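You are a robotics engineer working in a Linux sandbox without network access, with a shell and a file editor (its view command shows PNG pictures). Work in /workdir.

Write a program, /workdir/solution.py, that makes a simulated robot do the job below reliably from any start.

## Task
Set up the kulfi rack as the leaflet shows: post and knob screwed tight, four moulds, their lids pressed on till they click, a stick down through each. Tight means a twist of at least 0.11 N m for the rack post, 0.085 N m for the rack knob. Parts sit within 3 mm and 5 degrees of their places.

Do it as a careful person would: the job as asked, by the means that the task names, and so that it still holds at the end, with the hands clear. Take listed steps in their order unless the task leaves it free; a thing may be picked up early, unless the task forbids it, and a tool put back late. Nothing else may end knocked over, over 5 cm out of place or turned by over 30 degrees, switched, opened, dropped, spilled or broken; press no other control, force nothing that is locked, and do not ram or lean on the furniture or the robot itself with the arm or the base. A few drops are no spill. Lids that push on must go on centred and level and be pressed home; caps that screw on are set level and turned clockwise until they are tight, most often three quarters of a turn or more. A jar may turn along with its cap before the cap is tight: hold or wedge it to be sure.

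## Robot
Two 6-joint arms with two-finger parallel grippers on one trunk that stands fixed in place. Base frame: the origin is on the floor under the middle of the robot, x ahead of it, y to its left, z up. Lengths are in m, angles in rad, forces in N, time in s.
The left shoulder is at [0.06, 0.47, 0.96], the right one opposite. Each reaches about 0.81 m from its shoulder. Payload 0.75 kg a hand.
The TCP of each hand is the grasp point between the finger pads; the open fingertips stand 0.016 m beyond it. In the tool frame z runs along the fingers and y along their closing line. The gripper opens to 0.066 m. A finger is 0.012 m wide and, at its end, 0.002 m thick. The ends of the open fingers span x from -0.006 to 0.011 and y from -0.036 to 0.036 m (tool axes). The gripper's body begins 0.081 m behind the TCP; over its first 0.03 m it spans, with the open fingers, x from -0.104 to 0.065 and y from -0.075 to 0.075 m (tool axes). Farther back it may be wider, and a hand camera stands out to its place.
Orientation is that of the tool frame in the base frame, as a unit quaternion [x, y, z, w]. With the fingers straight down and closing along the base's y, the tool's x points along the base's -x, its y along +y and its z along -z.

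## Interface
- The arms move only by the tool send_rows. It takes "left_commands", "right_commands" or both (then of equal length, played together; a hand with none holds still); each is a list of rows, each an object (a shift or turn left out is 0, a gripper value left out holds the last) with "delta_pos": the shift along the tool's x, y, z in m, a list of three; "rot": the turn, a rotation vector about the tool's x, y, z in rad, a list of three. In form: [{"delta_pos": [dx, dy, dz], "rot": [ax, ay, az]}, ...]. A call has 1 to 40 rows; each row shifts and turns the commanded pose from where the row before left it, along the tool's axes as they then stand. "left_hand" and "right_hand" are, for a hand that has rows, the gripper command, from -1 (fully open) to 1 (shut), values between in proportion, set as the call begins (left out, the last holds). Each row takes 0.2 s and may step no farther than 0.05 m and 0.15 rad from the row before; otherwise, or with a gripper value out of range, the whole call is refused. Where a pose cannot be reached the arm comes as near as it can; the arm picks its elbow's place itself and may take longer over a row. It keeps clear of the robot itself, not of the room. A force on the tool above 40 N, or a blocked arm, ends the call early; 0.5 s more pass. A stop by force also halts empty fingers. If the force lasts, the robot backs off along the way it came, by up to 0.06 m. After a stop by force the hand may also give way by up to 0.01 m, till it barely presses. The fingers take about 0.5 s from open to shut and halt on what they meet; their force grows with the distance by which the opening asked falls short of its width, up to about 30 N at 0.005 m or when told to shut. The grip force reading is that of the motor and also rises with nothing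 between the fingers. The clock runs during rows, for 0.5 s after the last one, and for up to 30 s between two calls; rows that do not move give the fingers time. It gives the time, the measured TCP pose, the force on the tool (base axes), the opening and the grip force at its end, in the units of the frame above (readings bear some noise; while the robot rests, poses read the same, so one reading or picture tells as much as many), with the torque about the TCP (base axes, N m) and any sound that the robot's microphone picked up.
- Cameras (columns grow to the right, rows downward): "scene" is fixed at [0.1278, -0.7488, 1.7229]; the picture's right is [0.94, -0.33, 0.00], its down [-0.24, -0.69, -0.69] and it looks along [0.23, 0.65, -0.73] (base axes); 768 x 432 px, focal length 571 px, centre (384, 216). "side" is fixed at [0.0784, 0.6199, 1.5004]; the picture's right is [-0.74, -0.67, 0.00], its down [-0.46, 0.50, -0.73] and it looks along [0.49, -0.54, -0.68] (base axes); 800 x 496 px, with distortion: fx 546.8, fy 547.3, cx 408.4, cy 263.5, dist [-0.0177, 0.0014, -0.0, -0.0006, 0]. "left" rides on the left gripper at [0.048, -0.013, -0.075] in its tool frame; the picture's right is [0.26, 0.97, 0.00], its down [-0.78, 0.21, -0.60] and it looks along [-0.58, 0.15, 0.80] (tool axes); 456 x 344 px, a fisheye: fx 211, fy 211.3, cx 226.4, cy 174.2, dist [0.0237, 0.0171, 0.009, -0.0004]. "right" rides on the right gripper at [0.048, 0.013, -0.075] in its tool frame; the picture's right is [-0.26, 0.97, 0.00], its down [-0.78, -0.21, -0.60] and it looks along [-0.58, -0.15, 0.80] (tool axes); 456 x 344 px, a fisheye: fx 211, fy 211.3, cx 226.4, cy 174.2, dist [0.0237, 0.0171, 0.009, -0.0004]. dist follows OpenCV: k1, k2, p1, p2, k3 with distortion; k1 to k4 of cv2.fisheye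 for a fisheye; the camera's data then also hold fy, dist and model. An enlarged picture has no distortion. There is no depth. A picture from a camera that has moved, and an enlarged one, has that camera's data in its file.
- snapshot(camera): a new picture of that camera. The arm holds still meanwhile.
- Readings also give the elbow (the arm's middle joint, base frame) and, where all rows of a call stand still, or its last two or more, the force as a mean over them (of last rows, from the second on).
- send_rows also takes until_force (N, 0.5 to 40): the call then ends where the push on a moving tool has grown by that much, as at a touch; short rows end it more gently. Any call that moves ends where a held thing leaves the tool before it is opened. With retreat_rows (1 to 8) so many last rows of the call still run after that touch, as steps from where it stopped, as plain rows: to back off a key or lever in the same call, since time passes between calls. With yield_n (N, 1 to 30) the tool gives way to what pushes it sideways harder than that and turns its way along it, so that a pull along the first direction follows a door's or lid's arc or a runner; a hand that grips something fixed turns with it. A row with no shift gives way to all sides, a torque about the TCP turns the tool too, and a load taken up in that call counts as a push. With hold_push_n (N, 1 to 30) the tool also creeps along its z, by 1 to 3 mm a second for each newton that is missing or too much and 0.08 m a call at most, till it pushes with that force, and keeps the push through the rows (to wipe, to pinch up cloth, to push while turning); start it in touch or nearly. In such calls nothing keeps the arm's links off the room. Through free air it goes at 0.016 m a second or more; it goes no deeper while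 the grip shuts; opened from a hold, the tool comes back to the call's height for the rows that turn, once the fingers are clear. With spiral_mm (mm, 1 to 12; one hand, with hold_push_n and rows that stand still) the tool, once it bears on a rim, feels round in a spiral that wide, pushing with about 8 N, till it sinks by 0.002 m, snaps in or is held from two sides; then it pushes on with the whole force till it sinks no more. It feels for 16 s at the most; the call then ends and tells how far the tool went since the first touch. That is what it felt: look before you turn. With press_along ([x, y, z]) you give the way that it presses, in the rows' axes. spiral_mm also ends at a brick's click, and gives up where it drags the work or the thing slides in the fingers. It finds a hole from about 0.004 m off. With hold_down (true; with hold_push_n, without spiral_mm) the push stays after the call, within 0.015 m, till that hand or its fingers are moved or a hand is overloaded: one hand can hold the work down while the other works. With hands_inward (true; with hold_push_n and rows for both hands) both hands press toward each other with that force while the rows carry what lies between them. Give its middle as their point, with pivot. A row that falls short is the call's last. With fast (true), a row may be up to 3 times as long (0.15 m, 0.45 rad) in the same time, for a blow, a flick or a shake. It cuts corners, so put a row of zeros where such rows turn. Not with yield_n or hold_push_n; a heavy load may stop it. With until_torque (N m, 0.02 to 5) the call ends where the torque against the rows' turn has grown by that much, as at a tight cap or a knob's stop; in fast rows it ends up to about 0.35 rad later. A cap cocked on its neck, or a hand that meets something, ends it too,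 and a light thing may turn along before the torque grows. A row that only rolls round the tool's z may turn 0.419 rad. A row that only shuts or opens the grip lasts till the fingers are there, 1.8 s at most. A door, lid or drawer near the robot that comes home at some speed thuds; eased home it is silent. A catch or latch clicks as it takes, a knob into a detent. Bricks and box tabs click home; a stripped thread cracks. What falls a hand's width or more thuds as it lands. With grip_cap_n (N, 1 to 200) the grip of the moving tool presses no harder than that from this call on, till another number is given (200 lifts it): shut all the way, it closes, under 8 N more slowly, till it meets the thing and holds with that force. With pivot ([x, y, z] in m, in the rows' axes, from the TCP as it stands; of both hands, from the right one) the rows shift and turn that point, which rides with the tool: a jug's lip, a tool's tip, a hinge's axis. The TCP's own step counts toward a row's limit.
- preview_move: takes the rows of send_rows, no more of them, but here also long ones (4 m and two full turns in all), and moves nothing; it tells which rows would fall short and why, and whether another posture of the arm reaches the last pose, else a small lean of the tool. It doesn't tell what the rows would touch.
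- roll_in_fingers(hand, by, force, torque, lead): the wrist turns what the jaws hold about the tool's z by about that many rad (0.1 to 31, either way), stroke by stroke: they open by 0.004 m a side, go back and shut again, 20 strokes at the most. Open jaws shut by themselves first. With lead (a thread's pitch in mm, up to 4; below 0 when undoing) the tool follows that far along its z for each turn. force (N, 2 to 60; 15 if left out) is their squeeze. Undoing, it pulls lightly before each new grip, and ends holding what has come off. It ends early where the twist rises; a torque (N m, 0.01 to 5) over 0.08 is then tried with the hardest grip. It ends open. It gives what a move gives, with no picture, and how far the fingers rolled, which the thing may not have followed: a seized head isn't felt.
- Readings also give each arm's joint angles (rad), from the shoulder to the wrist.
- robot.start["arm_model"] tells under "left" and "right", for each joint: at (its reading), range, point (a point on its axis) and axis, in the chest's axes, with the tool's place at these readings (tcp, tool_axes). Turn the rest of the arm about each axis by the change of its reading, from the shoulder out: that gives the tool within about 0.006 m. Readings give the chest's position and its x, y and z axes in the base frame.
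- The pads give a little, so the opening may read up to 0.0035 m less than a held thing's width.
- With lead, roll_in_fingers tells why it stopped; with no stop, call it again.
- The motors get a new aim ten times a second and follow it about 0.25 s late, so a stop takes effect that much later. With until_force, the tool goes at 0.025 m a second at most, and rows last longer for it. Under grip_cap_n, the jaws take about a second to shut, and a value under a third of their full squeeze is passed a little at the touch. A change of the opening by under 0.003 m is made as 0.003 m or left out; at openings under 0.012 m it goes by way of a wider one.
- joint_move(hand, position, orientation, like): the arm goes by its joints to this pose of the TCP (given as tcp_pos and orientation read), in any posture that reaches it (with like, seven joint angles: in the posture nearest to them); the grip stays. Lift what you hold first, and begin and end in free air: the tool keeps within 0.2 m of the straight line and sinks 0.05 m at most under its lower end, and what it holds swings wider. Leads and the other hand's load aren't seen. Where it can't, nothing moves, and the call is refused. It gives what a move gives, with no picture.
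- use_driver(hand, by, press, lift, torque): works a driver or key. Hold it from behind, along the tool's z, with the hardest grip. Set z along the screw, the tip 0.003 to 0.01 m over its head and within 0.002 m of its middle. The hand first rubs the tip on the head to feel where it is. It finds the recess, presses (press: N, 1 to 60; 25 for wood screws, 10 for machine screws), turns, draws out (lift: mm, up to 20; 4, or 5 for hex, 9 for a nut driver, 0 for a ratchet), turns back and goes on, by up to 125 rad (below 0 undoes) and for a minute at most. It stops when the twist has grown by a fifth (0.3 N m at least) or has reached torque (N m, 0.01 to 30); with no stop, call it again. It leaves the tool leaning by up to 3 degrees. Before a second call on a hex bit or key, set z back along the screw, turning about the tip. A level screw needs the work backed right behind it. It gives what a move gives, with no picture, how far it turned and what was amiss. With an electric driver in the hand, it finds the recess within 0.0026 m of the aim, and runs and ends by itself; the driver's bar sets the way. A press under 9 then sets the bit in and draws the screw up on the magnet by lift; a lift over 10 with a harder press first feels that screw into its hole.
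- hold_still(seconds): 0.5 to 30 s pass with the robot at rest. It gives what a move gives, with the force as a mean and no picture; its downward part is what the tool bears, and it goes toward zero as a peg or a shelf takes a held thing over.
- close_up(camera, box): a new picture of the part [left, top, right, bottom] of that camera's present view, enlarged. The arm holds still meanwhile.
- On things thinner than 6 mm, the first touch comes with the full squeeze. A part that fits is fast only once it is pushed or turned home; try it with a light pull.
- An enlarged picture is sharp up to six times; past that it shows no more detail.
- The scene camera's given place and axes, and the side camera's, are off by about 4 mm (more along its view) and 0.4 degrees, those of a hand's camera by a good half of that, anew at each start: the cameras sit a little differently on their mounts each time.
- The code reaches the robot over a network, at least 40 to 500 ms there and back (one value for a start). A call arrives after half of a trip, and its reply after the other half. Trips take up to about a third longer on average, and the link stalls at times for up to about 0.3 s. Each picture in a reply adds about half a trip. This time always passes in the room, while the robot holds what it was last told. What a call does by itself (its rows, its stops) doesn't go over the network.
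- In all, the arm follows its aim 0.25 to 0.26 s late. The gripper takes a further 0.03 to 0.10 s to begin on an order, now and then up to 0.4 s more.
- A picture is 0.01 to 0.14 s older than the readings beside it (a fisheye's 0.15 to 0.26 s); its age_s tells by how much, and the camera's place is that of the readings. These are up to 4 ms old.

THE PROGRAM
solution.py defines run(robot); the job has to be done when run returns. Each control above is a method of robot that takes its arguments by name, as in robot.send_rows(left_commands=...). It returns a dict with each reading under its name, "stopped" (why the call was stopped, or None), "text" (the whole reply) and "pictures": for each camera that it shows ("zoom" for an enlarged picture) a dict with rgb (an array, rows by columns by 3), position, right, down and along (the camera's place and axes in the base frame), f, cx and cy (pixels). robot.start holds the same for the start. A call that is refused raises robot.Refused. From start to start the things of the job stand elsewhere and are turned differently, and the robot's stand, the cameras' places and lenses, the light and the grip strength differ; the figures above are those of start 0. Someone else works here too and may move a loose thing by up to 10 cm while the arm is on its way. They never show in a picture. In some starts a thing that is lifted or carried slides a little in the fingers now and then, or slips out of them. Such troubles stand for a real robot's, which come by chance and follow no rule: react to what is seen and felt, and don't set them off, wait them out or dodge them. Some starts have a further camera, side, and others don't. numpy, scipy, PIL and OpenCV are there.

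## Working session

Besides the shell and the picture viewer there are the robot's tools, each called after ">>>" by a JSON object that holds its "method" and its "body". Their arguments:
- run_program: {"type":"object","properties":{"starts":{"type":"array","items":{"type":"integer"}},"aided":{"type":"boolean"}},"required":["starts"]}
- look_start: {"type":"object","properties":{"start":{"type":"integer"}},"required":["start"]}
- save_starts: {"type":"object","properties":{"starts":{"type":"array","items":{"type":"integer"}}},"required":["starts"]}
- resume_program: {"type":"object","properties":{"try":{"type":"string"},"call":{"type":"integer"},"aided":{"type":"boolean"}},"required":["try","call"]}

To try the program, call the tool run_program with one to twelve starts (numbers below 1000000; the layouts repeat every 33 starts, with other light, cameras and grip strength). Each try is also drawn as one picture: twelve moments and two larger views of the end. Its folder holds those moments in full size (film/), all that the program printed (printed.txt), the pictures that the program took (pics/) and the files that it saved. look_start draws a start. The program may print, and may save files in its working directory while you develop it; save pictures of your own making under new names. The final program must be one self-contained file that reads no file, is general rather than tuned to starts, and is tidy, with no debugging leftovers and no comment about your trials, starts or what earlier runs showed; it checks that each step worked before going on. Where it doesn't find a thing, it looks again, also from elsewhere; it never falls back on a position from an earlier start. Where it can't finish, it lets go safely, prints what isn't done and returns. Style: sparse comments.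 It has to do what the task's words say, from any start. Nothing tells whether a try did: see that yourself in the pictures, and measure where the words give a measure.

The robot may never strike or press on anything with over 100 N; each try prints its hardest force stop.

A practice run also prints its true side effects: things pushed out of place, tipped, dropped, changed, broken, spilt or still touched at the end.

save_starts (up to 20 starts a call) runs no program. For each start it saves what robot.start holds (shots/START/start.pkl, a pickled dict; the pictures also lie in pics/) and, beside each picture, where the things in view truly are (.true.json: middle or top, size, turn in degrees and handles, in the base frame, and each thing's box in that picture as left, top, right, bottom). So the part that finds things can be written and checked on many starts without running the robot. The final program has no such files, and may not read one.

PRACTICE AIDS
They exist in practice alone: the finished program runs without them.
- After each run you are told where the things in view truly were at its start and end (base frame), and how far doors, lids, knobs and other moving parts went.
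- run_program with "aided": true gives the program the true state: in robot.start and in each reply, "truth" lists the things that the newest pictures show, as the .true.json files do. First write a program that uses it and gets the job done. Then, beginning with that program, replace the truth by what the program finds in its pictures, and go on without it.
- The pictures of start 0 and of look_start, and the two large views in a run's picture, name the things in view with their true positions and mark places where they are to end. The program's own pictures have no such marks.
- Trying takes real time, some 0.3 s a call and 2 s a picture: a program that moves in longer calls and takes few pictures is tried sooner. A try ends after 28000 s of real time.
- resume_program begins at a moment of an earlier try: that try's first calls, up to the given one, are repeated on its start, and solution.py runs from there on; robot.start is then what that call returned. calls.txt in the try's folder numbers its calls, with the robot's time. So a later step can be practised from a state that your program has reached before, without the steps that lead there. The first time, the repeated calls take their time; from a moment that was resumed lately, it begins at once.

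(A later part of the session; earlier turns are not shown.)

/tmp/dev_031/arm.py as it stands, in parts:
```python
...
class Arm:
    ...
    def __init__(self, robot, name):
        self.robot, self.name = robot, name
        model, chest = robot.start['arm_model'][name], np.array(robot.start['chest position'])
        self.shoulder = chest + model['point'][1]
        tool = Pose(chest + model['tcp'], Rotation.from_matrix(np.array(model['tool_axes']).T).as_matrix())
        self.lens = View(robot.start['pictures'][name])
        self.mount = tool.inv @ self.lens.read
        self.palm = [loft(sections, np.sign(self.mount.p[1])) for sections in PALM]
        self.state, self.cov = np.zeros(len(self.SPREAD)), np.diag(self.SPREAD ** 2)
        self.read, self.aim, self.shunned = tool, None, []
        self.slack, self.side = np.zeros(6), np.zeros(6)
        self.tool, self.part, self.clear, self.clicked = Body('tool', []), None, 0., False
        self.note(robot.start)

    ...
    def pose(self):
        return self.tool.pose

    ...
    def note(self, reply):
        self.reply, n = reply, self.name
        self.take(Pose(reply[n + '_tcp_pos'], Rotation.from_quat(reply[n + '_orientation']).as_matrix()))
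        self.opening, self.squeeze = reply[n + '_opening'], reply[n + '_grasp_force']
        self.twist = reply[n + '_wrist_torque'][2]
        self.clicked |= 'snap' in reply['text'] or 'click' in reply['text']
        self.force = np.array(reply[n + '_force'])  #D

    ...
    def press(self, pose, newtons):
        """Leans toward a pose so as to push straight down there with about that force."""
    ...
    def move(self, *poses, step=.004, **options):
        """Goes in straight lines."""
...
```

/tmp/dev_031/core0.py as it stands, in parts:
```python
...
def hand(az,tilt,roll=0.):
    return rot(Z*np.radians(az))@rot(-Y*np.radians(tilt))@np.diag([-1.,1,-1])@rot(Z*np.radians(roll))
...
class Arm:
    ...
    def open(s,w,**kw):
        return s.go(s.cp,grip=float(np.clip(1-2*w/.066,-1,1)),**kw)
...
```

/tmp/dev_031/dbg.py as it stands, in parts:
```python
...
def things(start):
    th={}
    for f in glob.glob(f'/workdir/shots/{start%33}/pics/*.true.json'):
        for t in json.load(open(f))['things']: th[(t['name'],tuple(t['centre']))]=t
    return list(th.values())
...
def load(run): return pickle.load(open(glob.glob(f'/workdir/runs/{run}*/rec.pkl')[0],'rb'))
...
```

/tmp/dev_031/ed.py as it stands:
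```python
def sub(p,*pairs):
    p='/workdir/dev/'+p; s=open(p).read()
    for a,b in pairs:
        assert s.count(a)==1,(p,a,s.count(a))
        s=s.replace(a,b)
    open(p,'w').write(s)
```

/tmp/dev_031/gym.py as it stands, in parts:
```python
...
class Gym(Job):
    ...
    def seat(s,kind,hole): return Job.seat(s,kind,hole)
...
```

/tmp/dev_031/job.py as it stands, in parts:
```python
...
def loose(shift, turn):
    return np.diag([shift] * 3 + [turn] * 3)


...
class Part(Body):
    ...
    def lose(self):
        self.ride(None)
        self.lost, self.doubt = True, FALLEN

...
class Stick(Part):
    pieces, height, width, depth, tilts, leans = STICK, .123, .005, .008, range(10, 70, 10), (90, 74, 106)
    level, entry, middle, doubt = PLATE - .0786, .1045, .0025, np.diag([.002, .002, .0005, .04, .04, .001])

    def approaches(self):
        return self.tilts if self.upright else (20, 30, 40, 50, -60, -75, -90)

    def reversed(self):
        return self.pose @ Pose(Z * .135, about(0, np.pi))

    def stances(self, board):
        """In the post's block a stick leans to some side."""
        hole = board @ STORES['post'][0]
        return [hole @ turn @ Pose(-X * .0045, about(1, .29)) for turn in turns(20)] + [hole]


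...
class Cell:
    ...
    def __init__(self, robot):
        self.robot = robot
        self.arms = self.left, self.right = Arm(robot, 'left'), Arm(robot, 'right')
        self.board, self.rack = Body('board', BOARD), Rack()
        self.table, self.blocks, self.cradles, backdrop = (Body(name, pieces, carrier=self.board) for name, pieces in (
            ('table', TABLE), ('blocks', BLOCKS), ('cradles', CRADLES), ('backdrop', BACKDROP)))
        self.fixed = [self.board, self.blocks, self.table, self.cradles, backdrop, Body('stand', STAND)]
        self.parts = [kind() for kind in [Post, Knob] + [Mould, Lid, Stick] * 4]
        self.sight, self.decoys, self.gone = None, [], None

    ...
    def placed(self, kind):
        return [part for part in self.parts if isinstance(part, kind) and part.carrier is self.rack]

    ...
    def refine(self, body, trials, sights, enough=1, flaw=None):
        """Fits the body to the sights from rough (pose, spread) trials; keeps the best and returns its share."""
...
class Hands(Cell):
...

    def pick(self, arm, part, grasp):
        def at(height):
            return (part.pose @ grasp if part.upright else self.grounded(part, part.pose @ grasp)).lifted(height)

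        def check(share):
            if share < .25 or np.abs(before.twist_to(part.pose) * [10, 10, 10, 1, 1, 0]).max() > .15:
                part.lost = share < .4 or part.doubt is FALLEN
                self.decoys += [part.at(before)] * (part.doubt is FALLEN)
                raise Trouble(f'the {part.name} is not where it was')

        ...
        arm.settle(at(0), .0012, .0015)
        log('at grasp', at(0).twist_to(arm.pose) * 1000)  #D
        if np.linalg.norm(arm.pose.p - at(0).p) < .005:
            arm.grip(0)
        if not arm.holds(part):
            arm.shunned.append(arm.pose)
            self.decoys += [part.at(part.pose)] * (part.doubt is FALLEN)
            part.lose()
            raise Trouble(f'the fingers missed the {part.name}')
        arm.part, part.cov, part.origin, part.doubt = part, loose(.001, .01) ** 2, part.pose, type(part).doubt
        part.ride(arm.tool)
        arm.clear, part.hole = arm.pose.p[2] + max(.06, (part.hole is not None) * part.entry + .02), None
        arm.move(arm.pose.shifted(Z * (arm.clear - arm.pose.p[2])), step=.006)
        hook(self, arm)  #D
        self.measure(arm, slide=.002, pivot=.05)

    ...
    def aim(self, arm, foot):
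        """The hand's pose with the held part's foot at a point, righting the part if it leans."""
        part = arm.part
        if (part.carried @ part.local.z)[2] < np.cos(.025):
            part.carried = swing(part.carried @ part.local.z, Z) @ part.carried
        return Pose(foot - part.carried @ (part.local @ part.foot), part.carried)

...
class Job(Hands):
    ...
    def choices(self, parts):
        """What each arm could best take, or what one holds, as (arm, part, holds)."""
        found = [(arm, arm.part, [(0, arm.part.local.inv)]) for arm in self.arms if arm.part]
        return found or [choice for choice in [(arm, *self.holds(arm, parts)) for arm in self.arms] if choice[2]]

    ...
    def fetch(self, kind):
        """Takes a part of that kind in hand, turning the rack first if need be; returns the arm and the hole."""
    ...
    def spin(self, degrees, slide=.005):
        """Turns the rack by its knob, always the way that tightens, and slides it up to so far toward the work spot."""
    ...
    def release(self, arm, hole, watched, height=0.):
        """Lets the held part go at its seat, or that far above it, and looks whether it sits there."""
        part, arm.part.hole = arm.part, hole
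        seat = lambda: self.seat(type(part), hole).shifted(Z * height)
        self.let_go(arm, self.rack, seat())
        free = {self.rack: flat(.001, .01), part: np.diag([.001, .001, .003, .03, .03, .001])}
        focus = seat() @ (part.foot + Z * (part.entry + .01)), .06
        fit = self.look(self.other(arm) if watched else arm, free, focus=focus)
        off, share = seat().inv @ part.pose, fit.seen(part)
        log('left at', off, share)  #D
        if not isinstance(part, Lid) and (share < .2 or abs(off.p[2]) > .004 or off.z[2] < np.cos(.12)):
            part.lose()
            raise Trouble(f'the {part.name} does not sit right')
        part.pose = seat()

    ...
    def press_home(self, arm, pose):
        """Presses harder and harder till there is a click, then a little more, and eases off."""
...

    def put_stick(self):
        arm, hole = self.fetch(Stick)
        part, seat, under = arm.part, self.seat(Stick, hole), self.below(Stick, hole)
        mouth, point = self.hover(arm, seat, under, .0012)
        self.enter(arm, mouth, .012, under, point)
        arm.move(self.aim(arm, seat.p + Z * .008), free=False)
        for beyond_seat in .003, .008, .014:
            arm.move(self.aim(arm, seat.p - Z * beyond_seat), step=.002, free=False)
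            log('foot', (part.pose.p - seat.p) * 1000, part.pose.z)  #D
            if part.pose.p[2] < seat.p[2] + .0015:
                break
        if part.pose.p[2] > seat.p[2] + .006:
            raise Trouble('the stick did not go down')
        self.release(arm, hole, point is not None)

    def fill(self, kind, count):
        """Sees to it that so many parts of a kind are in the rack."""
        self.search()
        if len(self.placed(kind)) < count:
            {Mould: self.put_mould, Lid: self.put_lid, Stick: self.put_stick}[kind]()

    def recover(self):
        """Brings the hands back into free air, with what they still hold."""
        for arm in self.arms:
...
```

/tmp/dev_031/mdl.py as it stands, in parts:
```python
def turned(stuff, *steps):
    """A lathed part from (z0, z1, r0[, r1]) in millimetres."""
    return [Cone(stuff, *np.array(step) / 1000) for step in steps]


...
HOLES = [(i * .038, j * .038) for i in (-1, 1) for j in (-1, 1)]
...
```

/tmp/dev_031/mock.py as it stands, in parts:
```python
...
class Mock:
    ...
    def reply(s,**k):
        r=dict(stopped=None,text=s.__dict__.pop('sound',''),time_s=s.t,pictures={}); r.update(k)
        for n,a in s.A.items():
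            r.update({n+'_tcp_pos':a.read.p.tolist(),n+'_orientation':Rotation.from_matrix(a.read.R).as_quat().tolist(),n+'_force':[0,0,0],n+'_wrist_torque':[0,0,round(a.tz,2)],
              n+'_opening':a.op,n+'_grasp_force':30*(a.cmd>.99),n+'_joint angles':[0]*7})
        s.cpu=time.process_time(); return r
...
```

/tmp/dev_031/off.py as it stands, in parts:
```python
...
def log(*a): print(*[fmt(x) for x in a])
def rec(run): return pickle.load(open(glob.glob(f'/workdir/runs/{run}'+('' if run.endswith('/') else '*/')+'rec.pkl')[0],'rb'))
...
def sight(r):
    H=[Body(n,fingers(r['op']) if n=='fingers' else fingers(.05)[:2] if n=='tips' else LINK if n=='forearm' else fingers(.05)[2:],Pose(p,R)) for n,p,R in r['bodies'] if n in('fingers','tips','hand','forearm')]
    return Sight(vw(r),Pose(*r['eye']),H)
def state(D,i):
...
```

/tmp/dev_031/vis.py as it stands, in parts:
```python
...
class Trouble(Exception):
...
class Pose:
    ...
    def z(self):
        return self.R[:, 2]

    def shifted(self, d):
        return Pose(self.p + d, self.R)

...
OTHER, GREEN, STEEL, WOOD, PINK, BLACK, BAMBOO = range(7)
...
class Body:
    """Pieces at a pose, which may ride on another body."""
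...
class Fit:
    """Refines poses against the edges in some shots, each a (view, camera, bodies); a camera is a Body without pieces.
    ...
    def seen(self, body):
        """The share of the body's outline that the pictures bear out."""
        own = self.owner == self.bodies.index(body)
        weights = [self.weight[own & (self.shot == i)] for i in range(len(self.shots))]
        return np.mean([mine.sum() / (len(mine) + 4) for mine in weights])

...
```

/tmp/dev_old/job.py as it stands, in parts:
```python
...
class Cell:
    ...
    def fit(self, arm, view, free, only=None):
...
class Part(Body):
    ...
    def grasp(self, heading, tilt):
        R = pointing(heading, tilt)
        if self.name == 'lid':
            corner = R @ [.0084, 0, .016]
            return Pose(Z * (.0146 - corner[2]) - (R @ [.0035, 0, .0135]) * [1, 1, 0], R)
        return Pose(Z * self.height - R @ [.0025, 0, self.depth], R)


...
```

```bash
cd /workdir; sed -n '/^class Outline/,/^class Sight/p' dev/vis.py | head -220; cat /tmp/q.py; cat dev/off.py
```

```text
class Outline:
    """The visible outlines of some bodies in one view, and the picture's edges across them."""
    STEP = .5

    def __init__(self, view, camera, bodies, traced, reach):
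        eye, found = camera.p, []
        for i in traced:
            body = bodies[i]
            P, T = joined([piece.edges(body.pose.inv @ eye) for piece in body.pieces])
            found.append((body.pose @ P, T @ body.pose.R.T, np.full((len(P), 1), i)))
        P, T, owner = joined(found)
        Q = camera.inv @ P
        uv = view.px(Q)
        keep = np.flatnonzero(view.shows(uv, 4))
        keep = keep[cast(bodies, eye, unit(P[keep] - eye))[0] > np.linalg.norm(Q[keep], axis=1) - .001]
        along = view.px(Q[keep] + 1e-5 * T[keep] @ camera.R) - uv[keep]
        normal = unit(along)[:, ::-1] * [1, -1]
        (da, a, ia), (db, b, ib) = (cast(bodies, eye, view.rays(uv[keep] + s * normal) @ camera.R.T) for s in (-.4, .4))
        outline = ((ia != ib) | (a != b) | (np.abs(da - db) > .005)) & ~((a == BLACK) & (b == BLACK))
        chosen = np.flatnonzero(outline)
        chosen = chosen[np.unique((uv[keep][chosen] // 3) @ [1, 4096], return_index=True)[1]]
        keep, normal = keep[chosen], normal[chosen]
        (da, a, _), (db, b, _) = (cast(bodies, eye, view.rays(uv[keep] + s * normal) @ camera.R.T) for s in (-2, 2))
        by_hand = ((a == BLACK) & (da < db + .08)) | ((b == BLACK) & (db < da + .08))
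        clear = ~by_hand | np.array([bodies[i].pieces[0].stuff == BLACK for i in owner[keep, 0]], bool)
        keep, normal, a, b = keep[clear], normal[clear], a[clear], b[clear]
        self.P, self.owner, self.uv = P[keep], owner[keep, 0], uv[keep]
        self.keep = keep  #D
        # pixels across the outline for each metre that a point moves
        self.gain = np.stack([((view.px(Q[keep] + 1e-6 * e) - self.uv) * normal).sum(1) for e in camera.R], 1) * 1e6
        self.offsets = np.arange(-reach - 2, reach + 2.1, self.STEP)
        if not len(keep):
            self.score = self.place = np.zeros((0, len(self.offsets)))
            return
        grid = self.uv[:, None] + self.offsets[:, None] * normal[:, None]
        side = normal[:, None, ::-1] * [1, -1]
        rgb, tint = (sum(view.sample(image, grid + s * side) for s in (-1, 0, 1)) / 3
                     for image in (view.rgb, view.tint))
        slope = np.linalg.norm(np.gradient(rgb, self.STEP, axis=1), axis=2)
        before, after = np.roll(slope, 1, 1), np.roll(slope, -1, 1)
        peak = (slope > before) & (slope >= after) & view.shows(grid)
        peak[:, :4] = peak[:, -4:] = False
        bend = np.abs(before + after - 2 * slope) + 1e-6
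        self.place = self.offsets + self.STEP * .5 * peak * (after - before) / bend
        expected = TINT[a] - TINT[b]
        match = ((np.roll(tint, 4, 1) - np.roll(tint, -4, 1)) @ expected[..., None])[..., 0]
        match = np.clip(1.05 * match / ((expected ** 2).sum(1)[:, None] + 1e-9), 0, 1)
        match[(a == b) | (a == OTHER) | (b == OTHER) | np.isin([a, b], (WOOD, BAMBOO)).all(0)] = .5
        match = np.maximum(match, .5 * ((a == STEEL) | (b == STEEL))[:, None])
        strength = slope / (rgb.mean(2) + 40)
        self.score = peak * match * strength ** 2 / (strength ** 2 + .05 ** 2)


class Fit:
    """Refines poses against the edges in some shots, each a (view, camera, bodies); a camera is a Body without pieces.

    free maps cameras and bodies, carriers first, to matrices whose columns are the twists of one standard deviation.
    """

    def __init__(self, shots, free, traced):
        self.shots, self.free, (_, self.camera, self.bodies) = shots, free, shots[0]
        self.traced = [i for i, body in enumerate(self.bodies) if body in traced]
        self.origin = {body: body.local for body in free}
        ends = np.cumsum([0] + [A.shape[1] for A in free.values()])
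        self.span = {body: slice(*ends[i:i + 2]) for i, body in enumerate(free)}
        self.x, self.cov = np.zeros(ends[-1]), np.eye(ends[-1])
        self.search()
        for reach, blurs in ((7, (3, 2, 1.5)), (4, (1.5, 1, .8)), (3, (.9, .7, .6))):
            self.trace(reach)
            self.settle(blurs)

    def place(self, x):
        self.x = x
        for body, A in self.free.items():
            body.local = self.origin[body]
            body.pose = body.pose.twisted(A @ x[self.span[body]])

    def trace(self, reach):
        outlines = [Outline(view, camera.pose, bodies, self.traced, reach) for view, camera, bodies in self.shots]
        self.outlines = outlines  #D
        P, gain, self.owner, self.score, self.where = (np.concatenate([getattr(outline, name) for outline in outlines])
                                                       for name in ('P', 'gain', 'owner', 'score', 'place'))
        self.shot = np.repeat(range(len(outlines)), [len(outline.P) for outline in outlines])
        self.offsets, self.J = outlines[0].offsets, np.zeros((len(P), len(self.x)))
        for body, A in self.free.items():
            sign = (np.array([other.follows(body) for other in self.bodies], float)[self.owner]
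                    - np.array([camera is body for _, camera, _ in self.shots])[self.shot])
            self.J[:, self.span[body]] = sign[:, None] * np.c_[gain, np.cross(P - body.pose.p, gain)] @ A

    def search(self):
        self.trace(1)
        if len(self.J) < 8:
            return
        spread = np.percentile(np.linalg.norm(self.J, axis=1), 80)
        if spread < 1.2:
            return
        self.trace(int(min(3.5 * spread + 3, 60)))
        pick = np.arange(0, len(self.J), 1 + len(self.J) // 400)
        J, rng = self.J[pick], np.random.default_rng(0)
        mean, cov = np.zeros(len(self.x)), 1.5 * np.eye(len(self.x))
        for blur in np.geomspace(max(spread / 3, 1.5), 1.5, 5) / Outline.STEP:
            field = gaussian_filter1d(maximum_filter1d(self.score[pick], 2 * int(blur) + 1, axis=1), blur / 2, axis=1)
            field[:, [0, -1]] = field.mean(1, keepdims=True)
            tries = rng.multivariate_normal(mean, cov, 1500)
            cell = np.clip((tries @ J.T - self.offsets[0]) / Outline.STEP + .5, 0, len(self.offsets) - 1).astype(int)
            worth = field[np.arange(len(J)), cell].mean(1) - .004 * (tries ** 2).sum(1)
            best = tries[np.argsort(-worth)[:40]]
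            mean, cov = best[:12].mean(0), 1.5 * np.atleast_2d(np.cov(best.T)) + 1e-6 * np.eye(len(mean))
        self.place(mean)

    def settle(self, blurs):
        step = np.zeros(len(self.x))
        for blur in np.repeat(blurs, 3):
            miss = self.where - (self.J @ step)[:, None]
            w = self.score ** 2 * np.exp(-.5 * (miss / blur) ** 2)
            miss = (w * miss).sum(1) / (w.sum(1) + 1e-12)
            weight = w.sum(1) / (w.sum(1) + .08)
            Jw = self.J.T * weight / (1.6 * blur) ** 2
            self.cov = np.linalg.inv(Jw @ self.J + np.eye(len(step)))
            step = step + self.cov @ (Jw @ miss - self.x - step)
        self.weight = weight
        self.miss = miss  #D
        self.place(self.x + step)

    def seen(self, body):
        """The share of the body's outline that the pictures bear out."""
        own = self.owner == self.bodies.index(body)
        weights = [self.weight[own & (self.shot == i)] for i in range(len(self.shots))]
        return np.mean([mine.sum() / (len(mine) + 4) for mine in weights])

    def belies(self, body, least):
        return (self.owner == self.bodies.index(body)).sum() > 40 and self.seen(body) < least

    def covariance(self, body):
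        A, s = self.free[body], self.span[body]
        return A @ self.cov[s, s] @ A.T


class Sight(namedtuple('Sight', 'view camera hands')):
import pickle,os,sys,glob,json
os.chdir('/tmp'); exec(open('/workdir/solution.py').read())
class R: pass
def setup(N):
    r=R(); r.start=pickle.load(open(f'/workdir/shots/{N}/start.pkl','rb')); J=Job(r)
    th={}
    for f in glob.glob(f'/workdir/shots/{N}/pics/*.true.json'):
        for t in json.load(open(f))['things']: th[(t['name'],tuple(t['centre']))]=t
    T=list(th.values()); B=[t for t in T if t['name']=='green parts board'][0]['centre']; J.board.pose=Pose([B[0],B[1],.742])
    for kind, seats in STORES.items():
        for part, seat in zip([part for part in J.parts if part.name == kind], seats):
            part.pose, part.lost = J.board.pose @ seat, False
    J.T=T
    return J
if __name__=='__main__':
  for N in range(33):
    J=setup(N); ms=J.unused(Mould); out=[]
    for m in ms:
        for o in ms: o.lost = o is not m
        out.append(round(float(J.effort([m])),1))
    print(N,J.board.pose.p[:2],out)
import sys,pickle,json,glob,os,time; os.makedirs('/tmp/off',exist_ok=True); os.chdir('/tmp/off')
exec(compile(open('/workdir/solution.py').read(),'/workdir/solution.py','exec'))
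np.set_printoptions(suppress=True,precision=3,linewidth=200)
class R0:
    Refused=KeyError
    def __init__(s,n): s.start=pickle.load(open(f'/workdir/shots/{n%33}/start.pkl','rb'))
def job(n):
    J=Job(R0(n)); th={}
    for f in glob.glob(f'/workdir/shots/{n%33}/pics/*.true.json'):
        for t in json.load(open(f))['things']: th[(t['name'],tuple(t['centre']))]=t
    T=list(th.values()); B=[t for t in T if t['name']=='green parts board'][0]['centre']; J.board.pose=B=Pose([B[0],B[1],.742])
    J.rack.pose,J.rack.lost=B@Pose([.05,0,0]),False
    for kind,seats in STORES.items():
        for p,s in zip([p for p in J.parts if p.name==kind],seats): p.pose,p.lost=B@s,False
    L=J.unused(Lid)
    for t in T:
        c=np.array(t['centre'])
        if t['name']=='rack knob': J.parts[1].pose,J.parts[1].lost=Pose([c[0],c[1],.742]),False
        if t['name']=='mould lid': R=rot(Y*np.radians(t['tilt'])); p=L.pop(); p.pose,p.lost=Pose(c-.011*R[:,2],R),False
    return J

_L=log
def log(*a): print(*[fmt(x) for x in a])
def rec(run): return pickle.load(open(glob.glob(f'/workdir/runs/{run}'+('' if run.endswith('/') else '*/')+'rec.pkl')[0],'rb'))
def vw(r): return View({**r['pic'],'rgb':cv2.imdecode(r['pic']['rgb'],1)[...,::-1]})
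def sight(r):
    H=[Body(n,fingers(r['op']) if n=='fingers' else fingers(.05)[:2] if n=='tips' else LINK if n=='forearm' else fingers(.05)[2:],Pose(p,R)) for n,p,R in r['bodies'] if n in('fingers','tips','hand','forearm')]
    return Sight(vw(r),Pose(*r['eye']),H)
def state(D,i):
    class Q: start=D['start']; Refused=KeyError
    J=Job(Q); free=list(J.parts)
    for n,p,R in D['rec'][i]['bodies']:
        if n=='board': J.board.pose=Pose(p,R)
        if n=='rack': J.rack.pose,J.rack.lost=Pose(p,R),False; J.spot=p
        for q in free:
            if q.name==n:
                q.pose,q.lost=Pose(p,R),False; free.remove(q)
                for h in HOLES+[(0,0)]:
                    if np.linalg.norm(J.seat(type(q),h).p-p)<.006: q.ride(J.rack); q.hole=h
                break
    return J
def overlay(J,s,parts,w=456):
    sys.path.insert(0,'/workdir/dev'); im=np.clip(s.view.rgb,0,255).astype(np.uint8)[...,::-1]; k=w/im.shape[1]; im=cv2.resize(im,None,fx=k,fy=k,interpolation=cv2.INTER_CUBIC)
    B=J.things()+s.hands; o=Outline(s.view,s.camera,B,[B.index(p) for p in parts if p in B],1) if any(p in B for p in parts) else None
    for u in ((o.uv+.5)*k-.5 if o else []): cv2.circle(im,(int(u[0]*16),int(u[1]*16)),12,(255,0,0),-1,cv2.LINE_AA,4)
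    return im
sys.path.insert(0,'/workdir/dev'); from mont import mont
```

```bash
cd /workdir; sed -n '830,860p' dev/job.py; sed -n '/^class Job/,/def below/p' dev/job.py | head -20; grep -n "^class " dev/job.py; cat dev/slips.py dev/mk.sh; sed -n '/^class Body/,/^def /p' dev/vis.py | head -70
```

```text
    def effort(self, parts, without=None, *instead):
        """The least cost of taking one of the parts, if need be with a thing gone and others there."""
        fixed, self.fixed, self.gone = self.fixed, self.fixed + list(instead), without
        try:
            return min([holds[0][0] for _, _, holds in self.choices(parts)], default=np.inf)
        finally:
            self.fixed, self.gone = fixed, None

    def choices(self, parts):
        """What each arm could best take, or what one holds, as (arm, part, holds)."""
        found = [(arm, arm.part, [(0, arm.part.local.inv)]) for arm in self.arms if arm.part]
        return found or [choice for choice in [(arm, *self.holds(arm, parts)) for arm in self.arms] if choice[2]]

    def put_aside(self, parts, spot):
        """Takes the handiest of the parts, or what is in hand, to a free place."""
        ways = [(cost, arm, part, grasp) for arm, part, holds in self.choices(parts) for cost, grasp in holds]
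        found, limit = None, np.inf
        for cost, arm, part, grasp in sorted(ways, key=lambda way: way[0])[:8]:
            for price, place in self.free_places(part, spot, arm):
                if cost + price < limit:
                    total = cost + price + self.berth(arm, part, grasp, place, limit=limit - cost - price)[1]
                    if total < limit:
                        found, limit = (arm, part, grasp, place), total
        if not found:
            raise Trouble('no way to put a part aside')
        arm, part, grasp, place = found
        log('## clear', part.name, part.pose, arm.name, place, limit)  #D
        if not arm.part:
            self.pick(arm, part, grasp)
        self.put_down(arm, place)

class Job(Hands):
    spot = None

    def survey(self):
        self.find_board()
        for kind, seats in STORES.items():
            for part, seat in zip([part for part in self.parts if part.name == kind], seats):
                part.pose, part.lost = self.board.pose @ seat, False
        self.search(4)

    def choose_spot(self, wanted):
        """Where the rack is within easy reach of both arms, free to turn, and no hindrance to taking a wanted part."""
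        def cost(u, v):
            spot = self.board.pose @ [u, v, 0]
            free = min(self.clearance(body, spot) for body in [self.blocks, self.cradles] + self.unused((Mould, Stick)))
            return (beyond(apart(spot, self.right.shoulder), .47, .03)
                    + beyond(apart(spot, self.left.shoulder), .63, .05)
                    + beyond(-spot[0], -.36, .02) + beyond(-u, .09, .015) + beyond(-free, -.03, .01)
                    + 1.2 * len(self.in_way(spot, .012)) + 3 * apart(spot, self.rack.pose.p))

38:class Part(Body):
95:class Post(Part):
100:class Knob(Part):
105:class Mould(Part):
113:class Lid(Part):
145:class Stick(Part):
161:class Rack(Body):
171:class Cell:
482:class Hands(Cell):
743:class Job(Hands):
RNG=np.random.default_rng(); PLAN={}; COUNT={}
DROPS={('mould',int(n)) for n in RNG.choice([1,2,3,4,5],2,replace=False)}|{('lid',int(RNG.integers(1,9)))}
def hook(J,arm):
    p=arm.part; n=COUNT[p.name]=COUNT.get(p.name,0)+1
    if (p.name,n) in DROPS: PLAN[arm.name]=(int(RNG.choice([0,0,0,0,1,2,3])) if p.name=='mould' else int(RNG.choice([0,0,1])),RNG.random())
_follow=Arm.follow
def follow(A,path,still=1,free=True,opening=None):
    if A.part and A.name in PLAN:
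        k,u=PLAN.pop(A.name)
        if k: PLAN[A.name]=(k-1,u)
        else:
            _follow(A,path[:max(1,int(u*len(path)))],0,False); log('## HOOK drop',A.part.name,A.part.pose)
            A.note(A.robot.send_rows(**{A.name+'_commands':[{}]*2,A.name+'_hand':1-2*min(A.opening+.008,.066)/.066})); A.grip(0)
    _follow(A,path,still,free,opening)
Arm.follow=follow
_fill=Job.fill
def fill(J,kind,n):
    if (kind,n) in ((Mould,3),(Stick,2)) and not COUNT.get((kind,n)) and RNG.random()<.4:
        COUNT[kind,n]=1; keep=J.spot; J.spot=keep+[0,-.04,0]; log('## HOOK slide'); J.spin(30,.15); log('slid',(J.rack.pose.p-J.spot)*1000)
    _fill(J,kind,n)
Job.fill=fill
NAME=dict(post='rack post',knob='rack knob',mould='kulfi mould',lid='mould lid',stick='bamboo stick'); MID=dict(post=.054,knob=.015,mould=-.0342,lid=.011,stick=.0675)
_locate=Cell.locate
def locate(s,body,sights,least=.4,arm=None):
    n=len(REC); _locate(s,body,sights,least,arm)
    if arm and body is not s.rack:
        T={(tuple(t['centre']),t.get('tilt',0)) for r in REC[n-1:] for t in r['truth'] or [] if t['name']==NAME[body.name]}
        known=[q.pose@(Z*MID[q.name]) for q in s.parts if q.name==body.name and not q.lost and q is not body]
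        c=body.pose@(Z*MID[body.name])
        T=sorted([t for t in T if all(np.linalg.norm(np.array(t[0])-k)>.012 for k in known)],key=lambda t:np.linalg.norm(t[0]-c))
        log('## LOC',body.name,'pic',n-1,len(REC)-1,'true',T[:1],'LOST' if body.lost else f'err {((c-T[0][0])*1000).round() if T else c.round(3)} lean {np.degrees(np.arccos(body.pose.z[2])):.0f}')
Cell.locate=locate
cd /workdir; cat dev/vis.py dev/mdl.py dev/arm.py dev/plan.py dev/job.py dev/devlog.py ${1:+dev/$1.py} > solution.py; python3 -m py_compile solution.py
class Body:
    """Pieces at a pose, which may ride on another body."""
    lost = False

    def __init__(self, name, pieces, pose=Pose(), carrier=None):
        self.name, self.pieces, self.local, self.carrier = name, pieces, pose, carrier

    @property
    def pose(self):
        return self.carrier.pose @ self.local if self.carrier else self.local

    @pose.setter
    def pose(self, pose):
        self.local = self.carrier.pose.inv @ pose if self.carrier else pose

    def ride(self, carrier):
        pose, self.carrier = self.pose, carrier
        self.pose = pose

    def follows(self, other):
        return self is other or bool(self.carrier) and self.carrier.follows(other)

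    def at(self, pose):
        return Body(self.name, self.pieces, pose)

    @property
    def points(self):
        return self.pose @ np.vstack([piece.points for piece in self.pieces])


class Obstacles:
    def __init__(self, bodies):
        self.pieces = [(body.pose.inv, piece, body.pose @ piece.points) for body in bodies for piece in body.pieces]
        self.names = [body.name for body in bodies for _ in body.pieces]  #D
        self.centres = np.array([body.pose @ piece.centre for body in bodies for piece in body.pieces])
        self.radii = np.array([piece.radius for _, piece, _ in self.pieces])

    def gap(self, bodies, enough=.02, least=-1):
        """The clearance of the bodies; it is only worked out between least and enough."""
        gap = enough
        for body in bodies:
            centres = body.pose @ [piece.centre for piece in body.pieces]
            radii, back = np.array([piece.radius for piece in body.pieces]), body.pose.inv
            rough = np.linalg.norm(self.centres[:, None] - centres, axis=2) - self.radii[:, None] - radii
            for i in np.flatnonzero(rough.min(1) < gap):
                into, other, points = self.pieces[i]
                near = [p for p, g in zip(body.pieces, other.gap(into @ centres) - radii) if g < gap]
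                if near:
                    found = other.gap(into @ (body.pose @ np.vstack([p.points for p in near]))).min()
                    if other.radius < .15:
                        found = min(found, *(p.gap(back @ points).min() for p in near))
                    if found < gap: self.nearest = self.names[i]  #D
                    gap = min(gap, found)
                    if gap < least:
                        return gap
        return gap


def cast(bodies, eye, rays):
```

```bash
cd /workdir; sh dev/mk.sh; cat > dev/stub.py <<'E'
exec(open('/workdir/dev/off.py').read())
import re
out=[]
for d in sorted(glob.glob('/workdir/runs/031_start*')+glob.glob('/workdir/runs/027_start*')):
    L=open(d+'/log.txt').read().split('\n'); D=pickle.load(open(d+'/rec.pkl','rb'))
    for i,l in enumerate(L):
        if l.startswith('left at') and 'stick' in L[i-1]:
            n=int(L[i-1].split()[1]); r=D['rec'][n]; J=state(D,n); s=sight(r)
            p=np.array(re.findall(r'stick <\[([^\]]*)\]',L[i-1])[0].split(),float)/1000
            st=min((q for q in J.parts if q.name=='stick' and not q.lost),key=lambda q:np.linalg.norm(q.pose.p-p))
            seatz=J.seat(Stick,HOLES[0]).p[2]; pose=st.pose.shifted(st.pose.z*(seatz-st.pose.p[2]))
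            res=[]
            for a,b in (138,145),(126,133):
                stub=Body('stub',turned(BAMBOO,(a,b,2.5)),pose)
                f=Fit([(s.view,Body('camera',[],s.camera),J.things([st])+s.hands+[stub])],{stub:loose(.0003,.001)},[stub])
                res+=[f.seen(stub),len(f.weight)]
            out.append(res)
out=np.array(out); np.set_printoptions(precision=2)
print(np.sort(out[:,0])); print(np.sort(out[:,2])); print(np.sort(out[:,1]))
E
python3 dev/stub.py
```

```text
[0.   0.   0.   0.   0.   0.   0.   0.   0.   0.   0.   0.   0.   0.   0.   0.01 0.01 0.01 0.01 0.01 0.01 0.01 0.02 0.02 0.02 0.02 0.02 0.02 0.02 0.02 0.03 0.03 0.03 0.04 0.04 0.04 0.05 0.05 0.06
 0.06 0.06 0.06 0.07 0.07 0.07 0.07 0.07 0.08 0.08 0.08 0.09 0.09 0.09 0.1  0.11 0.12 0.12 0.12 0.12 0.12 0.13 0.13 0.13 0.13 0.13 0.13 0.14 0.14 0.14 0.15 0.15 0.15 0.15 0.16 0.17 0.17 0.18 0.19
 0.2  0.2  0.22 0.22 0.22 0.23 0.24 0.24 0.24 0.26 0.28 0.28 0.28 0.29 0.29 0.31 0.35 0.38]
[0.15 0.16 0.17 0.18 0.18 0.19 0.19 0.21 0.24 0.26 0.26 0.28 0.28 0.28 0.29 0.29 0.29 0.3  0.3  0.31 0.31 0.31 0.32 0.32 0.32 0.32 0.33 0.33 0.33 0.33 0.34 0.34 0.35 0.35 0.35 0.35 0.35 0.35 0.35
 0.35 0.36 0.36 0.36 0.36 0.36 0.37 0.37 0.37 0.37 0.37 0.37 0.38 0.38 0.38 0.38 0.38 0.38 0.38 0.38 0.38 0.39 0.39 0.39 0.39 0.39 0.39 0.39 0.39 0.39 0.39 0.39 0.39 0.4  0.4  0.4  0.4  0.41 0.41
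 0.41 0.41 0.42 0.42 0.42 0.43 0.44 0.44 0.45 0.46 0.47 0.48 0.49 0.49 0.51 0.51 0.51 0.55]
[13. 14. 14. 16. 17. 17. 17. 18. 20. 20. 21. 22. 22. 23. 24. 24. 24. 24. 25. 25. 25. 25. 25. 25. 25. 25. 25. 25. 25. 25. 26. 26. 26. 26. 26. 26. 26. 26. 26. 26. 26. 26. 26. 26. 26. 26. 26. 26. 26.
 26. 26. 26. 26. 26. 27. 27. 27. 27. 27. 27. 27. 27. 27. 27. 27. 27. 27. 28. 28. 28. 28. 28. 28. 28. 28. 28. 28. 28. 28. 28. 28. 28. 28. 28. 28. 28. 29. 29. 29. 29. 29. 29. 29. 30. 30. 31.]
```

```bash
cd /workdir; python3 - <<'E'
s=open('dev/stub.py').read()
a=s.index("            for a,b in"); b=s.index("            out.append")
s=s[:a]+"""            for dz in -.011,0,.011:
                st.pose=pose.shifted(pose.z*dz)
                f=Fit([(s.view,Body('camera',[],s.camera),J.things()+s.hands)],{st:np.diag([.0005,.0005,.0015,.004,.004,.001])},[st])
                res+=[f.seen(st),(f.weight-.35).sum()]
"""+s[b:s.index("print(np.sort")]+"""for k in 0,1: print(np.sort(out[:,2+k]-out[:,4+k])[:14]); print(np.sort(out[:,2+k]-out[:,k])[::7])
"""
open('dev/stub.py','w').write(s)
E
python3 dev/stub.py
```

```text
[0.03 0.05 0.06 0.06 0.06 0.07 0.07 0.08 0.08 0.09 0.09 0.09 0.09 0.09]
[-0.09 -0.01  0.02  0.03  0.04  0.04  0.05  0.06  0.06  0.07  0.07  0.09  0.09  0.1 ]
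[-0.61  0.12  0.52  1.13  1.32  1.38  1.48  1.54  2.56  2.76  2.88  3.01  3.16  3.18]
[-0.19  3.52  5.59  7.3   7.92  8.42  9.01  9.22  9.55  9.94 10.49 11.02 11.76 14.73]
```

```bash
cd /workdir; python3 - <<'E'
exec(open('dev/ed.py').read())
sub('arm.py',
("self.tool, self.part, self.clear, self.clicked = Body('tool', []), None, 0., False",
 "self.tool, self.part, self.clear = Body('tool', []), None, 0.\n        self.clicked = self.popped = False"),
("        self.clicked |= 'snap' in reply['text'] or 'click' in reply['text']\n",
 """        for sound in re.findall(r'\\b(snap|click|pop)', reply['text']):
            self.clicked, self.popped = sound != 'pop', sound == 'pop'
"""))
sub('job.py',
("    level, entry, middle, doubt = PLATE - .0786, .1045, .0025, np.diag([.002, .002, .0005, .04, .04, .001])\n",
 "    level, entry, middle, drops = PLATE - .0786, .1045, .0025, (.02,)\n    doubt = np.diag([.002, .002, .0005, .04, .04, .001])\n"),
("self.sight, self.decoys, self.gone = None, [], None","self.sight, self.gone, self.decoys, self.sprung = None, None, [], []"),
("    def pick(self, arm, part, grasp):\n        def at(height):","    def grasp(self, arm, part, grasp):\n        def at(height):"),
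("""            raise Trouble(f'the fingers missed the {part.name}')
""","""            raise Trouble(f'the fingers missed the {part.name}')

    def pick(self, arm, part, grasp):
        self.grasp(arm, part, grasp)
"""),
("""        off, share = seat().inv @ part.pose, fit.seen(part)
        log('left at', off, share)  #D
        if not isinstance(part, Lid) and (share < .2 or abs(off.p[2]) > .004 or off.z[2] < np.cos(.12)):
            part.lose()
""","""        share, stick = fit.seen(part), isinstance(part, Stick)
        if stick:
            share = self.refine(part, [(part.pose @ Pose(Z * up), free[part] / 2) for up in (0, part.drop)], [self.sight])
        off = seat().inv @ part.pose
        log('left at', off, share)  #D
        if arm.popped:
            self.sprung += [lid for lid in self.placed(Lid) if lid.hole == hole and lid not in self.sprung]
            arm.popped = False
        if not isinstance(part, Lid) and (share < .2 or abs(off.p[2]) > .004 or off.z[2] < np.cos(.12)):
            part.lose()
            part.lost = not (stick and share > .5)
"""),
("""    def put_stick(self):
        arm, hole = self.fetch(Stick)
""","""    def press_again(self, lid):
        \"\"\"Takes a lid that has sprung loose by its boss, and presses it home.\"\"\"
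        hands = self.choices([lid]) if lid.hole else []
        if not hands:
            self.spin(90)
            raise Trouble('no way to press the loose lid')
        arm, _, holds = min(hands, key=lambda hand: hand[2][0][0])
        self.grasp(arm, lid, holds[0][1])
        arm.clicked = False
        self.press_home(arm, arm.pose)
        arm.part = lid
        self.sprung.remove(lid)
        self.release(arm, lid.hole, False)

    def put_stick(self):
        \"\"\"Leads a stick most of the way and lets it slide home; let go under load, it may spring the lid.\"\"\"
        arm, hole = self.fetch(Stick)
"""),
("""        arm.move(self.aim(arm, seat.p + Z * .008), free=False)
        for beyond_seat in .003, .008, .014:
            arm.move(self.aim(arm, seat.p - Z * beyond_seat), step=.002, free=False)
            log('foot', (part.pose.p - seat.p) * 1000, part.pose.z)  #D
            if part.pose.p[2] < seat.p[2] + .0015:
                break
        if part.pose.p[2] > seat.p[2] + .006:
""","""        arm.move(self.aim(arm, seat.p + Z * part.drop), free=False)
        log('foot', (part.pose.p - seat.p) * 1000, part.pose.z)  #D
        if part.pose.p[2] > seat.p[2] + part.drop + .01:
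"""),
("""            {Mould: self.put_mould, Lid: self.put_lid, Stick: self.put_stick}[kind]()
""","""            {Mould: self.put_mould, Lid: self.put_lid, Stick: self.put_stick}[kind]()
        while self.sprung:
            self.press_again(self.sprung[0])
"""))
E
head -12 dev/vis.py; cat dev/head.py; cat dev/fin.sh; grep -h "heard" runs/0[23]*/log.txt | sed 's/.*heard/heard/' | sort | uniq -c | sort -rn | head -20
```

```text
from collections import namedtuple
from contextlib import contextmanager
from functools import lru_cache, partial
from itertools import product

import numpy as np
import cv2
from scipy.ndimage import gaussian_filter1d, maximum_filter1d
from scipy.spatial import ConvexHull
from scipy.spatial.transform import Rotation

X, Y, Z = np.eye(3)
"""Sets up the kulfi rack: post, knob, four moulds, their lids, and a stick through each.

The things are modelled as simple solids. They are found by colour and their outlines are fitted to the pictures of
the hand cameras, which also corrects the arms' readings. One hand brings a part while the other watches it go in.
"""
cd /workdir; python3 - <<'PY'
import re
parts=[open(f'dev/{n}.py').read().strip('\n') for n in ('head','vis','mdl','arm','plan','job')]
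s=parts[0]+'\n'+'\n\n\n'.join(parts[1:])+'\n'
s=''.join(l for l in s.splitlines(True) if not l.rstrip().endswith('#D'))
open('solution.py','w').write(s)
PY
python3 -m py_compile solution.py; wc solution.py
    189 heard: snap
      2 heard: thud, thud
      2 heard: thud
      2 heard: pop
      1 heard: thud, thud stopped in row 15 (right hand): the held thing left the tool; the commanded pose is now the measured one
```

```bash
cd /workdir; python3 - <<'E'
exec(open('dev/ed.py').read())
sub('vis.py',("from collections import namedtuple\n","import re\nfrom collections import namedtuple\n"))
sub('job.py',
("""        hands = self.choices([lid]) if lid.hole else []
        if not hands:
""","""        if not lid.hole:
            raise Trouble('a lid has come off')
        hands = self.choices([lid])
        if not hands:
"""),
("""            share = self.refine(part, [(part.pose @ Pose(Z * up), free[part] / 2) for up in (0, part.drop)], [self.sight])
""","""            trials = [(part.pose @ Pose(Z * up), free[part] / 2) for up in (0, part.drop / 2, part.drop)]
            share = self.refine(part, trials, [self.sight])
"""))
s=open('dev/stub.py').read()
a=s.index("            for dz in"); b=s.index("            out.append")
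s=s[:a]+"""            log=lambda *a:0
            st.pose=Pose(p,st.pose.R); pose=st.pose
            for dz in -.01,0,.01,.02:
                res+=[J.refine(st,[(pose@Pose(Z*dz),np.diag([.001,.001,.003,.03,.03,.001])/2)],[s]),(st.pose.p[2]-seatz)*1000]
"""+s[b:s.index("for k in 0,1")]+"""print(np.sort(out[:,2]-np.maximum(out[:,4],out[:,6]))[:14]); print(np.sort(out[:,2]-out[:,0])[::7]); print(np.sort(out[:,3])[[0,1,2,48,-3,-2,-1]], np.sort(out[:,2])[:5])
"""
open('dev/stub.py','w').write(s)
E
cat > dev/loose.py <<'E'
SKIP=set(np.random.default_rng().choice([1,2,3,4],2,replace=False)); LOOSE=[]; AGAIN=[0]
_press=Job.press_home
def press_home(J,arm,pose):
    n=len(J.placed(Lid))+1
    if arm.part and n in SKIP:
        arm.press(pose,4); arm.press(arm.pose,-1.5)
        if not arm.clicked: LOOSE.append(arm.part); log('## HOOK unpressed')
    else: _press(J,arm,pose)
Job.press_home=press_home
_release=Job.release
def release(J,arm,hole,watched,height=0.):
    if isinstance(arm.part,Stick):
        for lid in [l for l in LOOSE if l.hole==hole]: LOOSE.remove(lid); arm.popped=True; log('## HOOK pop')
    _release(J,arm,hole,watched,height)
Job.release=release
E
sh dev/mk.sh; python3 dev/stub.py; sed -n '1,120p' dev/mock.py | grep -n "snap\|text" 
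```

```text
[0.03 0.03 0.05 0.05 0.05 0.06 0.07 0.07 0.07 0.08 0.08 0.08 0.08 0.08]
[-0.07 -0.01  0.02  0.03  0.04  0.04  0.05  0.05  0.06  0.07  0.07  0.08  0.09  0.11]
[-1.88 -1.76 -1.39  0.09  1.46  1.58  1.99] [0.46 0.47 0.47 0.48 0.5 ]
24:        for p in s.parts: p.snapped=False; p.turned=0
33:        r=dict(stopped=None,text=s.__dict__.pop('sound',''),time_s=s.t,pictures={}); r.update(k)
45:            up=(p.entry-p.catch)*(1-p.turned/p.thread) if hasattr(p,'thread') else .003*(p.name=='lid' and not p.snapped)
63:            if up>.006 and seat and p.name=='lid' and not p.snapped: p.snapped=True; s.sound='heard: snap'; up-=.003
109:    def snapshot(s,camera):
119:    ok=sum(p.carrier is M.rack and (p.name!='lid' or p.snapped) and p.turned>=getattr(p,'thread',0) for p in M.parts)
```

```bash
cd /workdir; sh dev/mk.sh loose; cat dev/mockall.sh; timeout 550 sh dev/mockall.sh 3 5; tail -n 6 /tmp/mock/3.out /tmp/mock/5.out; ls /tmp/mock | head
```

```text
export OMP_NUM_THREADS=1 OPENBLAS_NUM_THREADS=1; cp /workdir/solution.py /tmp/sol_mock.py; mkdir -p /tmp/mock
echo "$@" | tr ' ' '\n' | xargs -P2 -I{} sh -c 'timeout 1200 python3 /workdir/dev/mock.py {} > /tmp/mock/{}.out 2>&1'
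==> /tmp/mock/3.out <==
stick 1: a lid has come off
stick 1: a lid has come off
stick 1: a lid has come off
stick 1: a lid has come off
Not done: stick 1, stick 2, stick 3, stick 4
MOCK 3 placed 9 t 965 cpu 72 pics 162 hits 0

==> /tmp/mock/5.out <==
knob: tight at 0.25 N m
stick 1: the fingers missed the lid
stick 1: the fingers missed the lid
stick 4: the fingers missed the lid
The kulfi rack is set up.
MOCK 5 placed 13 t 1224 cpu 89 pics 212 hits 4
0
0.out
1
1.out
10
10.out
11
11.out
12
12.out
```

```bash
cd /workdir; sed -n '36,108p' dev/mock.py | cut -c1-220; grep -n -B12 -A6 "missed" /tmp/mock/3/log.txt | cut -c1-170 | head -60
```

```text
              n+'_opening':a.op,n+'_grasp_force':30*(a.cmd>.99),n+'_joint angles':[0]*7})
        s.cpu=time.process_time(); return r
    def seat(s,p):
        holes=[(0,0)] if isinstance(p,(Post,Knob)) else HOLES
        return min((s.rack.pose@Pose([*h,p.level]) for h in holes),key=lambda q:apart(q.p,p.pose.p))
    def floor(s,p):
        seat=s.seat(p); off=apart(seat.p,p.pose@p.foot)
        if off<.02 and p.pose.z[2]>.95:
            if off>{'mould':.012,'stick':.005}.get(p.name,.002): return seat.p[2]+p.entry,None
            up=(p.entry-p.catch)*(1-p.turned/p.thread) if hasattr(p,'thread') else .003*(p.name=='lid' and not p.snapped)
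            return seat.p[2]+up,seat
        if p.name=='stick' and apart(p.pose.p,s.B@STORES['post'][0].p)<.005: return .742,None
        return (.742 if p.name in('lid','knob') and p.pose.z[2]>.999 else .72),None
    def step(s,a):
        q,far=a.joints(a.aim); assert far<.62,('reach',far)
        sag,band=a.play(a.q); band=np.array(band); old=a.hand.pose; q5=a.q[5]
        a.q=np.clip(a.q,q-sag-band,q-sag+band); a.read=a.chain(a.q)[0]; p=a.held; a.tz=0
        a.hand.pose=a.corrected(a.read,a.err)
        if p is s.rack: s.rack.pose=Pose([*p.pose.p[:2],.742],swing(p.pose.z,Z)@p.pose.R)
        elif p and p.carrier is s.rack:
            d=a.q[5]-q5; p.turned+=d; over=max(p.turned-p.thread,0); p.turned-=over
            s.rack.pose=s.rack.pose@Pose(R=about(2,-over)); a.tz=.25 if over else .03
            p.local=Pose(Z*(p.level+(p.entry-p.catch)*(1-p.turned/p.thread)))
        elif p:
            if p.name=='lid' and getattr(p,'eng',None) and p.pose.p[2]<p.eng.p[2]+p.entry:
                a.read=a.read.shifted((p.eng.p-p.pose.p)*[1,1,0]); a.q=a.joints(a.read)[0]; a.hand.pose=a.corrected(a.read,a.err)
            z,seat=s.floor(p); up=z-p.pose.p[2]; p.eng=seat if seat and p.pose.p[2]<seat.p[2]+p.entry else None
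            if up>.006 and seat and p.name=='lid' and not p.snapped: p.snapped=True; s.sound='heard: snap'; up-=.003
            if up>0: a.read=a.read.shifted(Z*up); a.q=a.joints(a.read)[0]; a.hand.pose=a.corrected(a.read,a.err)
        o=s.A['left' if a.name=='right' else 'right']
        near=[b for b in s.fixed+[s.rack]+s.parts if b is not p and not (p and p.carrier is s.rack and b is s.rack)]+o.bodies(o.hand.pose,o.op)
        O=Obstacles(near)
        for b in a.bodies(a.hand.pose,a.op)+([p] if p and p is not s.rack and not s.floor(p)[1] and p.pose.p[2]>.79 else []):
            g=O.gap([b],.001)
            if g<-.001 and (round(s.t),b.name,O.nearest) not in s.hits: s.hits.add((round(s.t),b.name,O.nearest)); log('   HIT',a.name,b.name,O.nearest,g*1000)
    def grip(s,a,cmd):
        a.cmd=cmd; want=(1-cmd)/2*.066
        if a.held and want>a.op:
            p,a.held=a.held,None
            if p is s.rack: p.ride(None)
            elif p.carrier is not s.rack:
                z,seat=s.floor(p); p.ride(s.rack if seat else None); log('   RELEASE',p.name,bool(seat),(p.pose.p[2]-z)*1000)
                p.pose=Pose([*(seat or p.pose).p[:2],z if seat else .742])
                if p.name=='stick' and not seat: p.pose=s.B@STORES['post'][0]@Pose(R=about(2,rng.uniform(0,6)))@Pose(-X*.004,about(1,.27))
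        if not a.held and cmd>.99:
            for p in s.parts:
                c=a.hand.pose.inv@(p.pose@(Z*p.height))
                if np.linalg.norm(c*[1,.5,.5]-[.002,0,.004])<.009:
                    log('   GRASP',p.name,c*1000); a.held=p; a.op=p.width-.0012
                    if not (p.carrier is s.rack and p.name in('post','knob')): p.ride(a.hand); p.local=p.local.shifted(-Y*c[1]).twisted(np.r_[0,0,0,rng.normal(0,.015,3)])
                    return
            c=s.rack.pose.inv@a.hand.pose.p
            if abs(c[2]-PLATE)<.02 and np.hypot(*c[:2])<.06: a.held=s.rack; s.rack.ride(a.hand); a.op=.0333; return
        if not a.held: a.op=want
    def send_rows(s,**k):
        (n,a),=[(n,a) for n,a in s.A.items() if n+'_commands' in k]; rows=k[n+'_commands']; s.tick(.2*len(rows)+.5)
        assert 1<=len(rows)<=40; json.dumps(k)
        if n+'_hand' in k: s.grip(a,k[n+'_hand'])
        for r in rows:
            w=np.array(r['rot']); assert np.linalg.norm(r['delta_pos'])<=.05 and np.linalg.norm(w)<=(.419 if np.hypot(*w[:2])<1e-6 else .15),r
            a.aim=a.aim@Pose(r['delta_pos'],rot(w)); s.step(a)
        return s.reply()
    def joint_move(s,hand,position,orientation,like):
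        s.tick(1); a=s.A[hand]; a.aim=Pose(position,Rotation.from_quat(orientation).as_matrix()); s.step(a); return s.reply()
    def shot(s,a,pic,size):
        v=View({**pic,'rgb':np.zeros((size[1],size[0],3))}); cam=a.hand.pose@a.eye(a.err); read=a.read@a.mount
        uv=np.mgrid[:size[1],:size[0]].reshape(2,-1).T[:,::-1]; o=s.A['left' if a.name=='right' else 'right']
        far,stuff,which=cast(s.fixed+[s.rack]+s.parts+[Body('f',fingers(a.op),a.hand.pose)]+o.bodies(o.hand.pose,o.op),cam.p,v.rays(uv)@cam.R.T)
        im=(COL[stuff]*np.r_[np.ones(3),.85,1,1,1,1+.15*np.sin(np.arange(30)*2.4)][which][:,None]).reshape(size[1],size[0],3)
        P=(v.rays(uv)@cam.R.T*far[:,None]).reshape(size[1],size[0],3); n=unit(1e3*np.cross(1e3*np.gradient(P,axis=0),np.gradient(P,axis=1)))
        im*=np.where(stuff.reshape(size[::-1])==STEEL,.55+.6*abs(n@[.5,.3,.8]),.7+.35*abs(n[...,2]))[...,None]
        im=np.clip(cv2.GaussianBlur(im,(0,0),.7)+rng.normal(0,2,im.shape),0,255).astype(np.uint8)
        return {**pic,'rgb':im,'position':read.p.tolist(),'right':read.R[:,0].tolist(),'down':read.R[:,1].tolist(),'along':read.R[:,2].tolist()}
```

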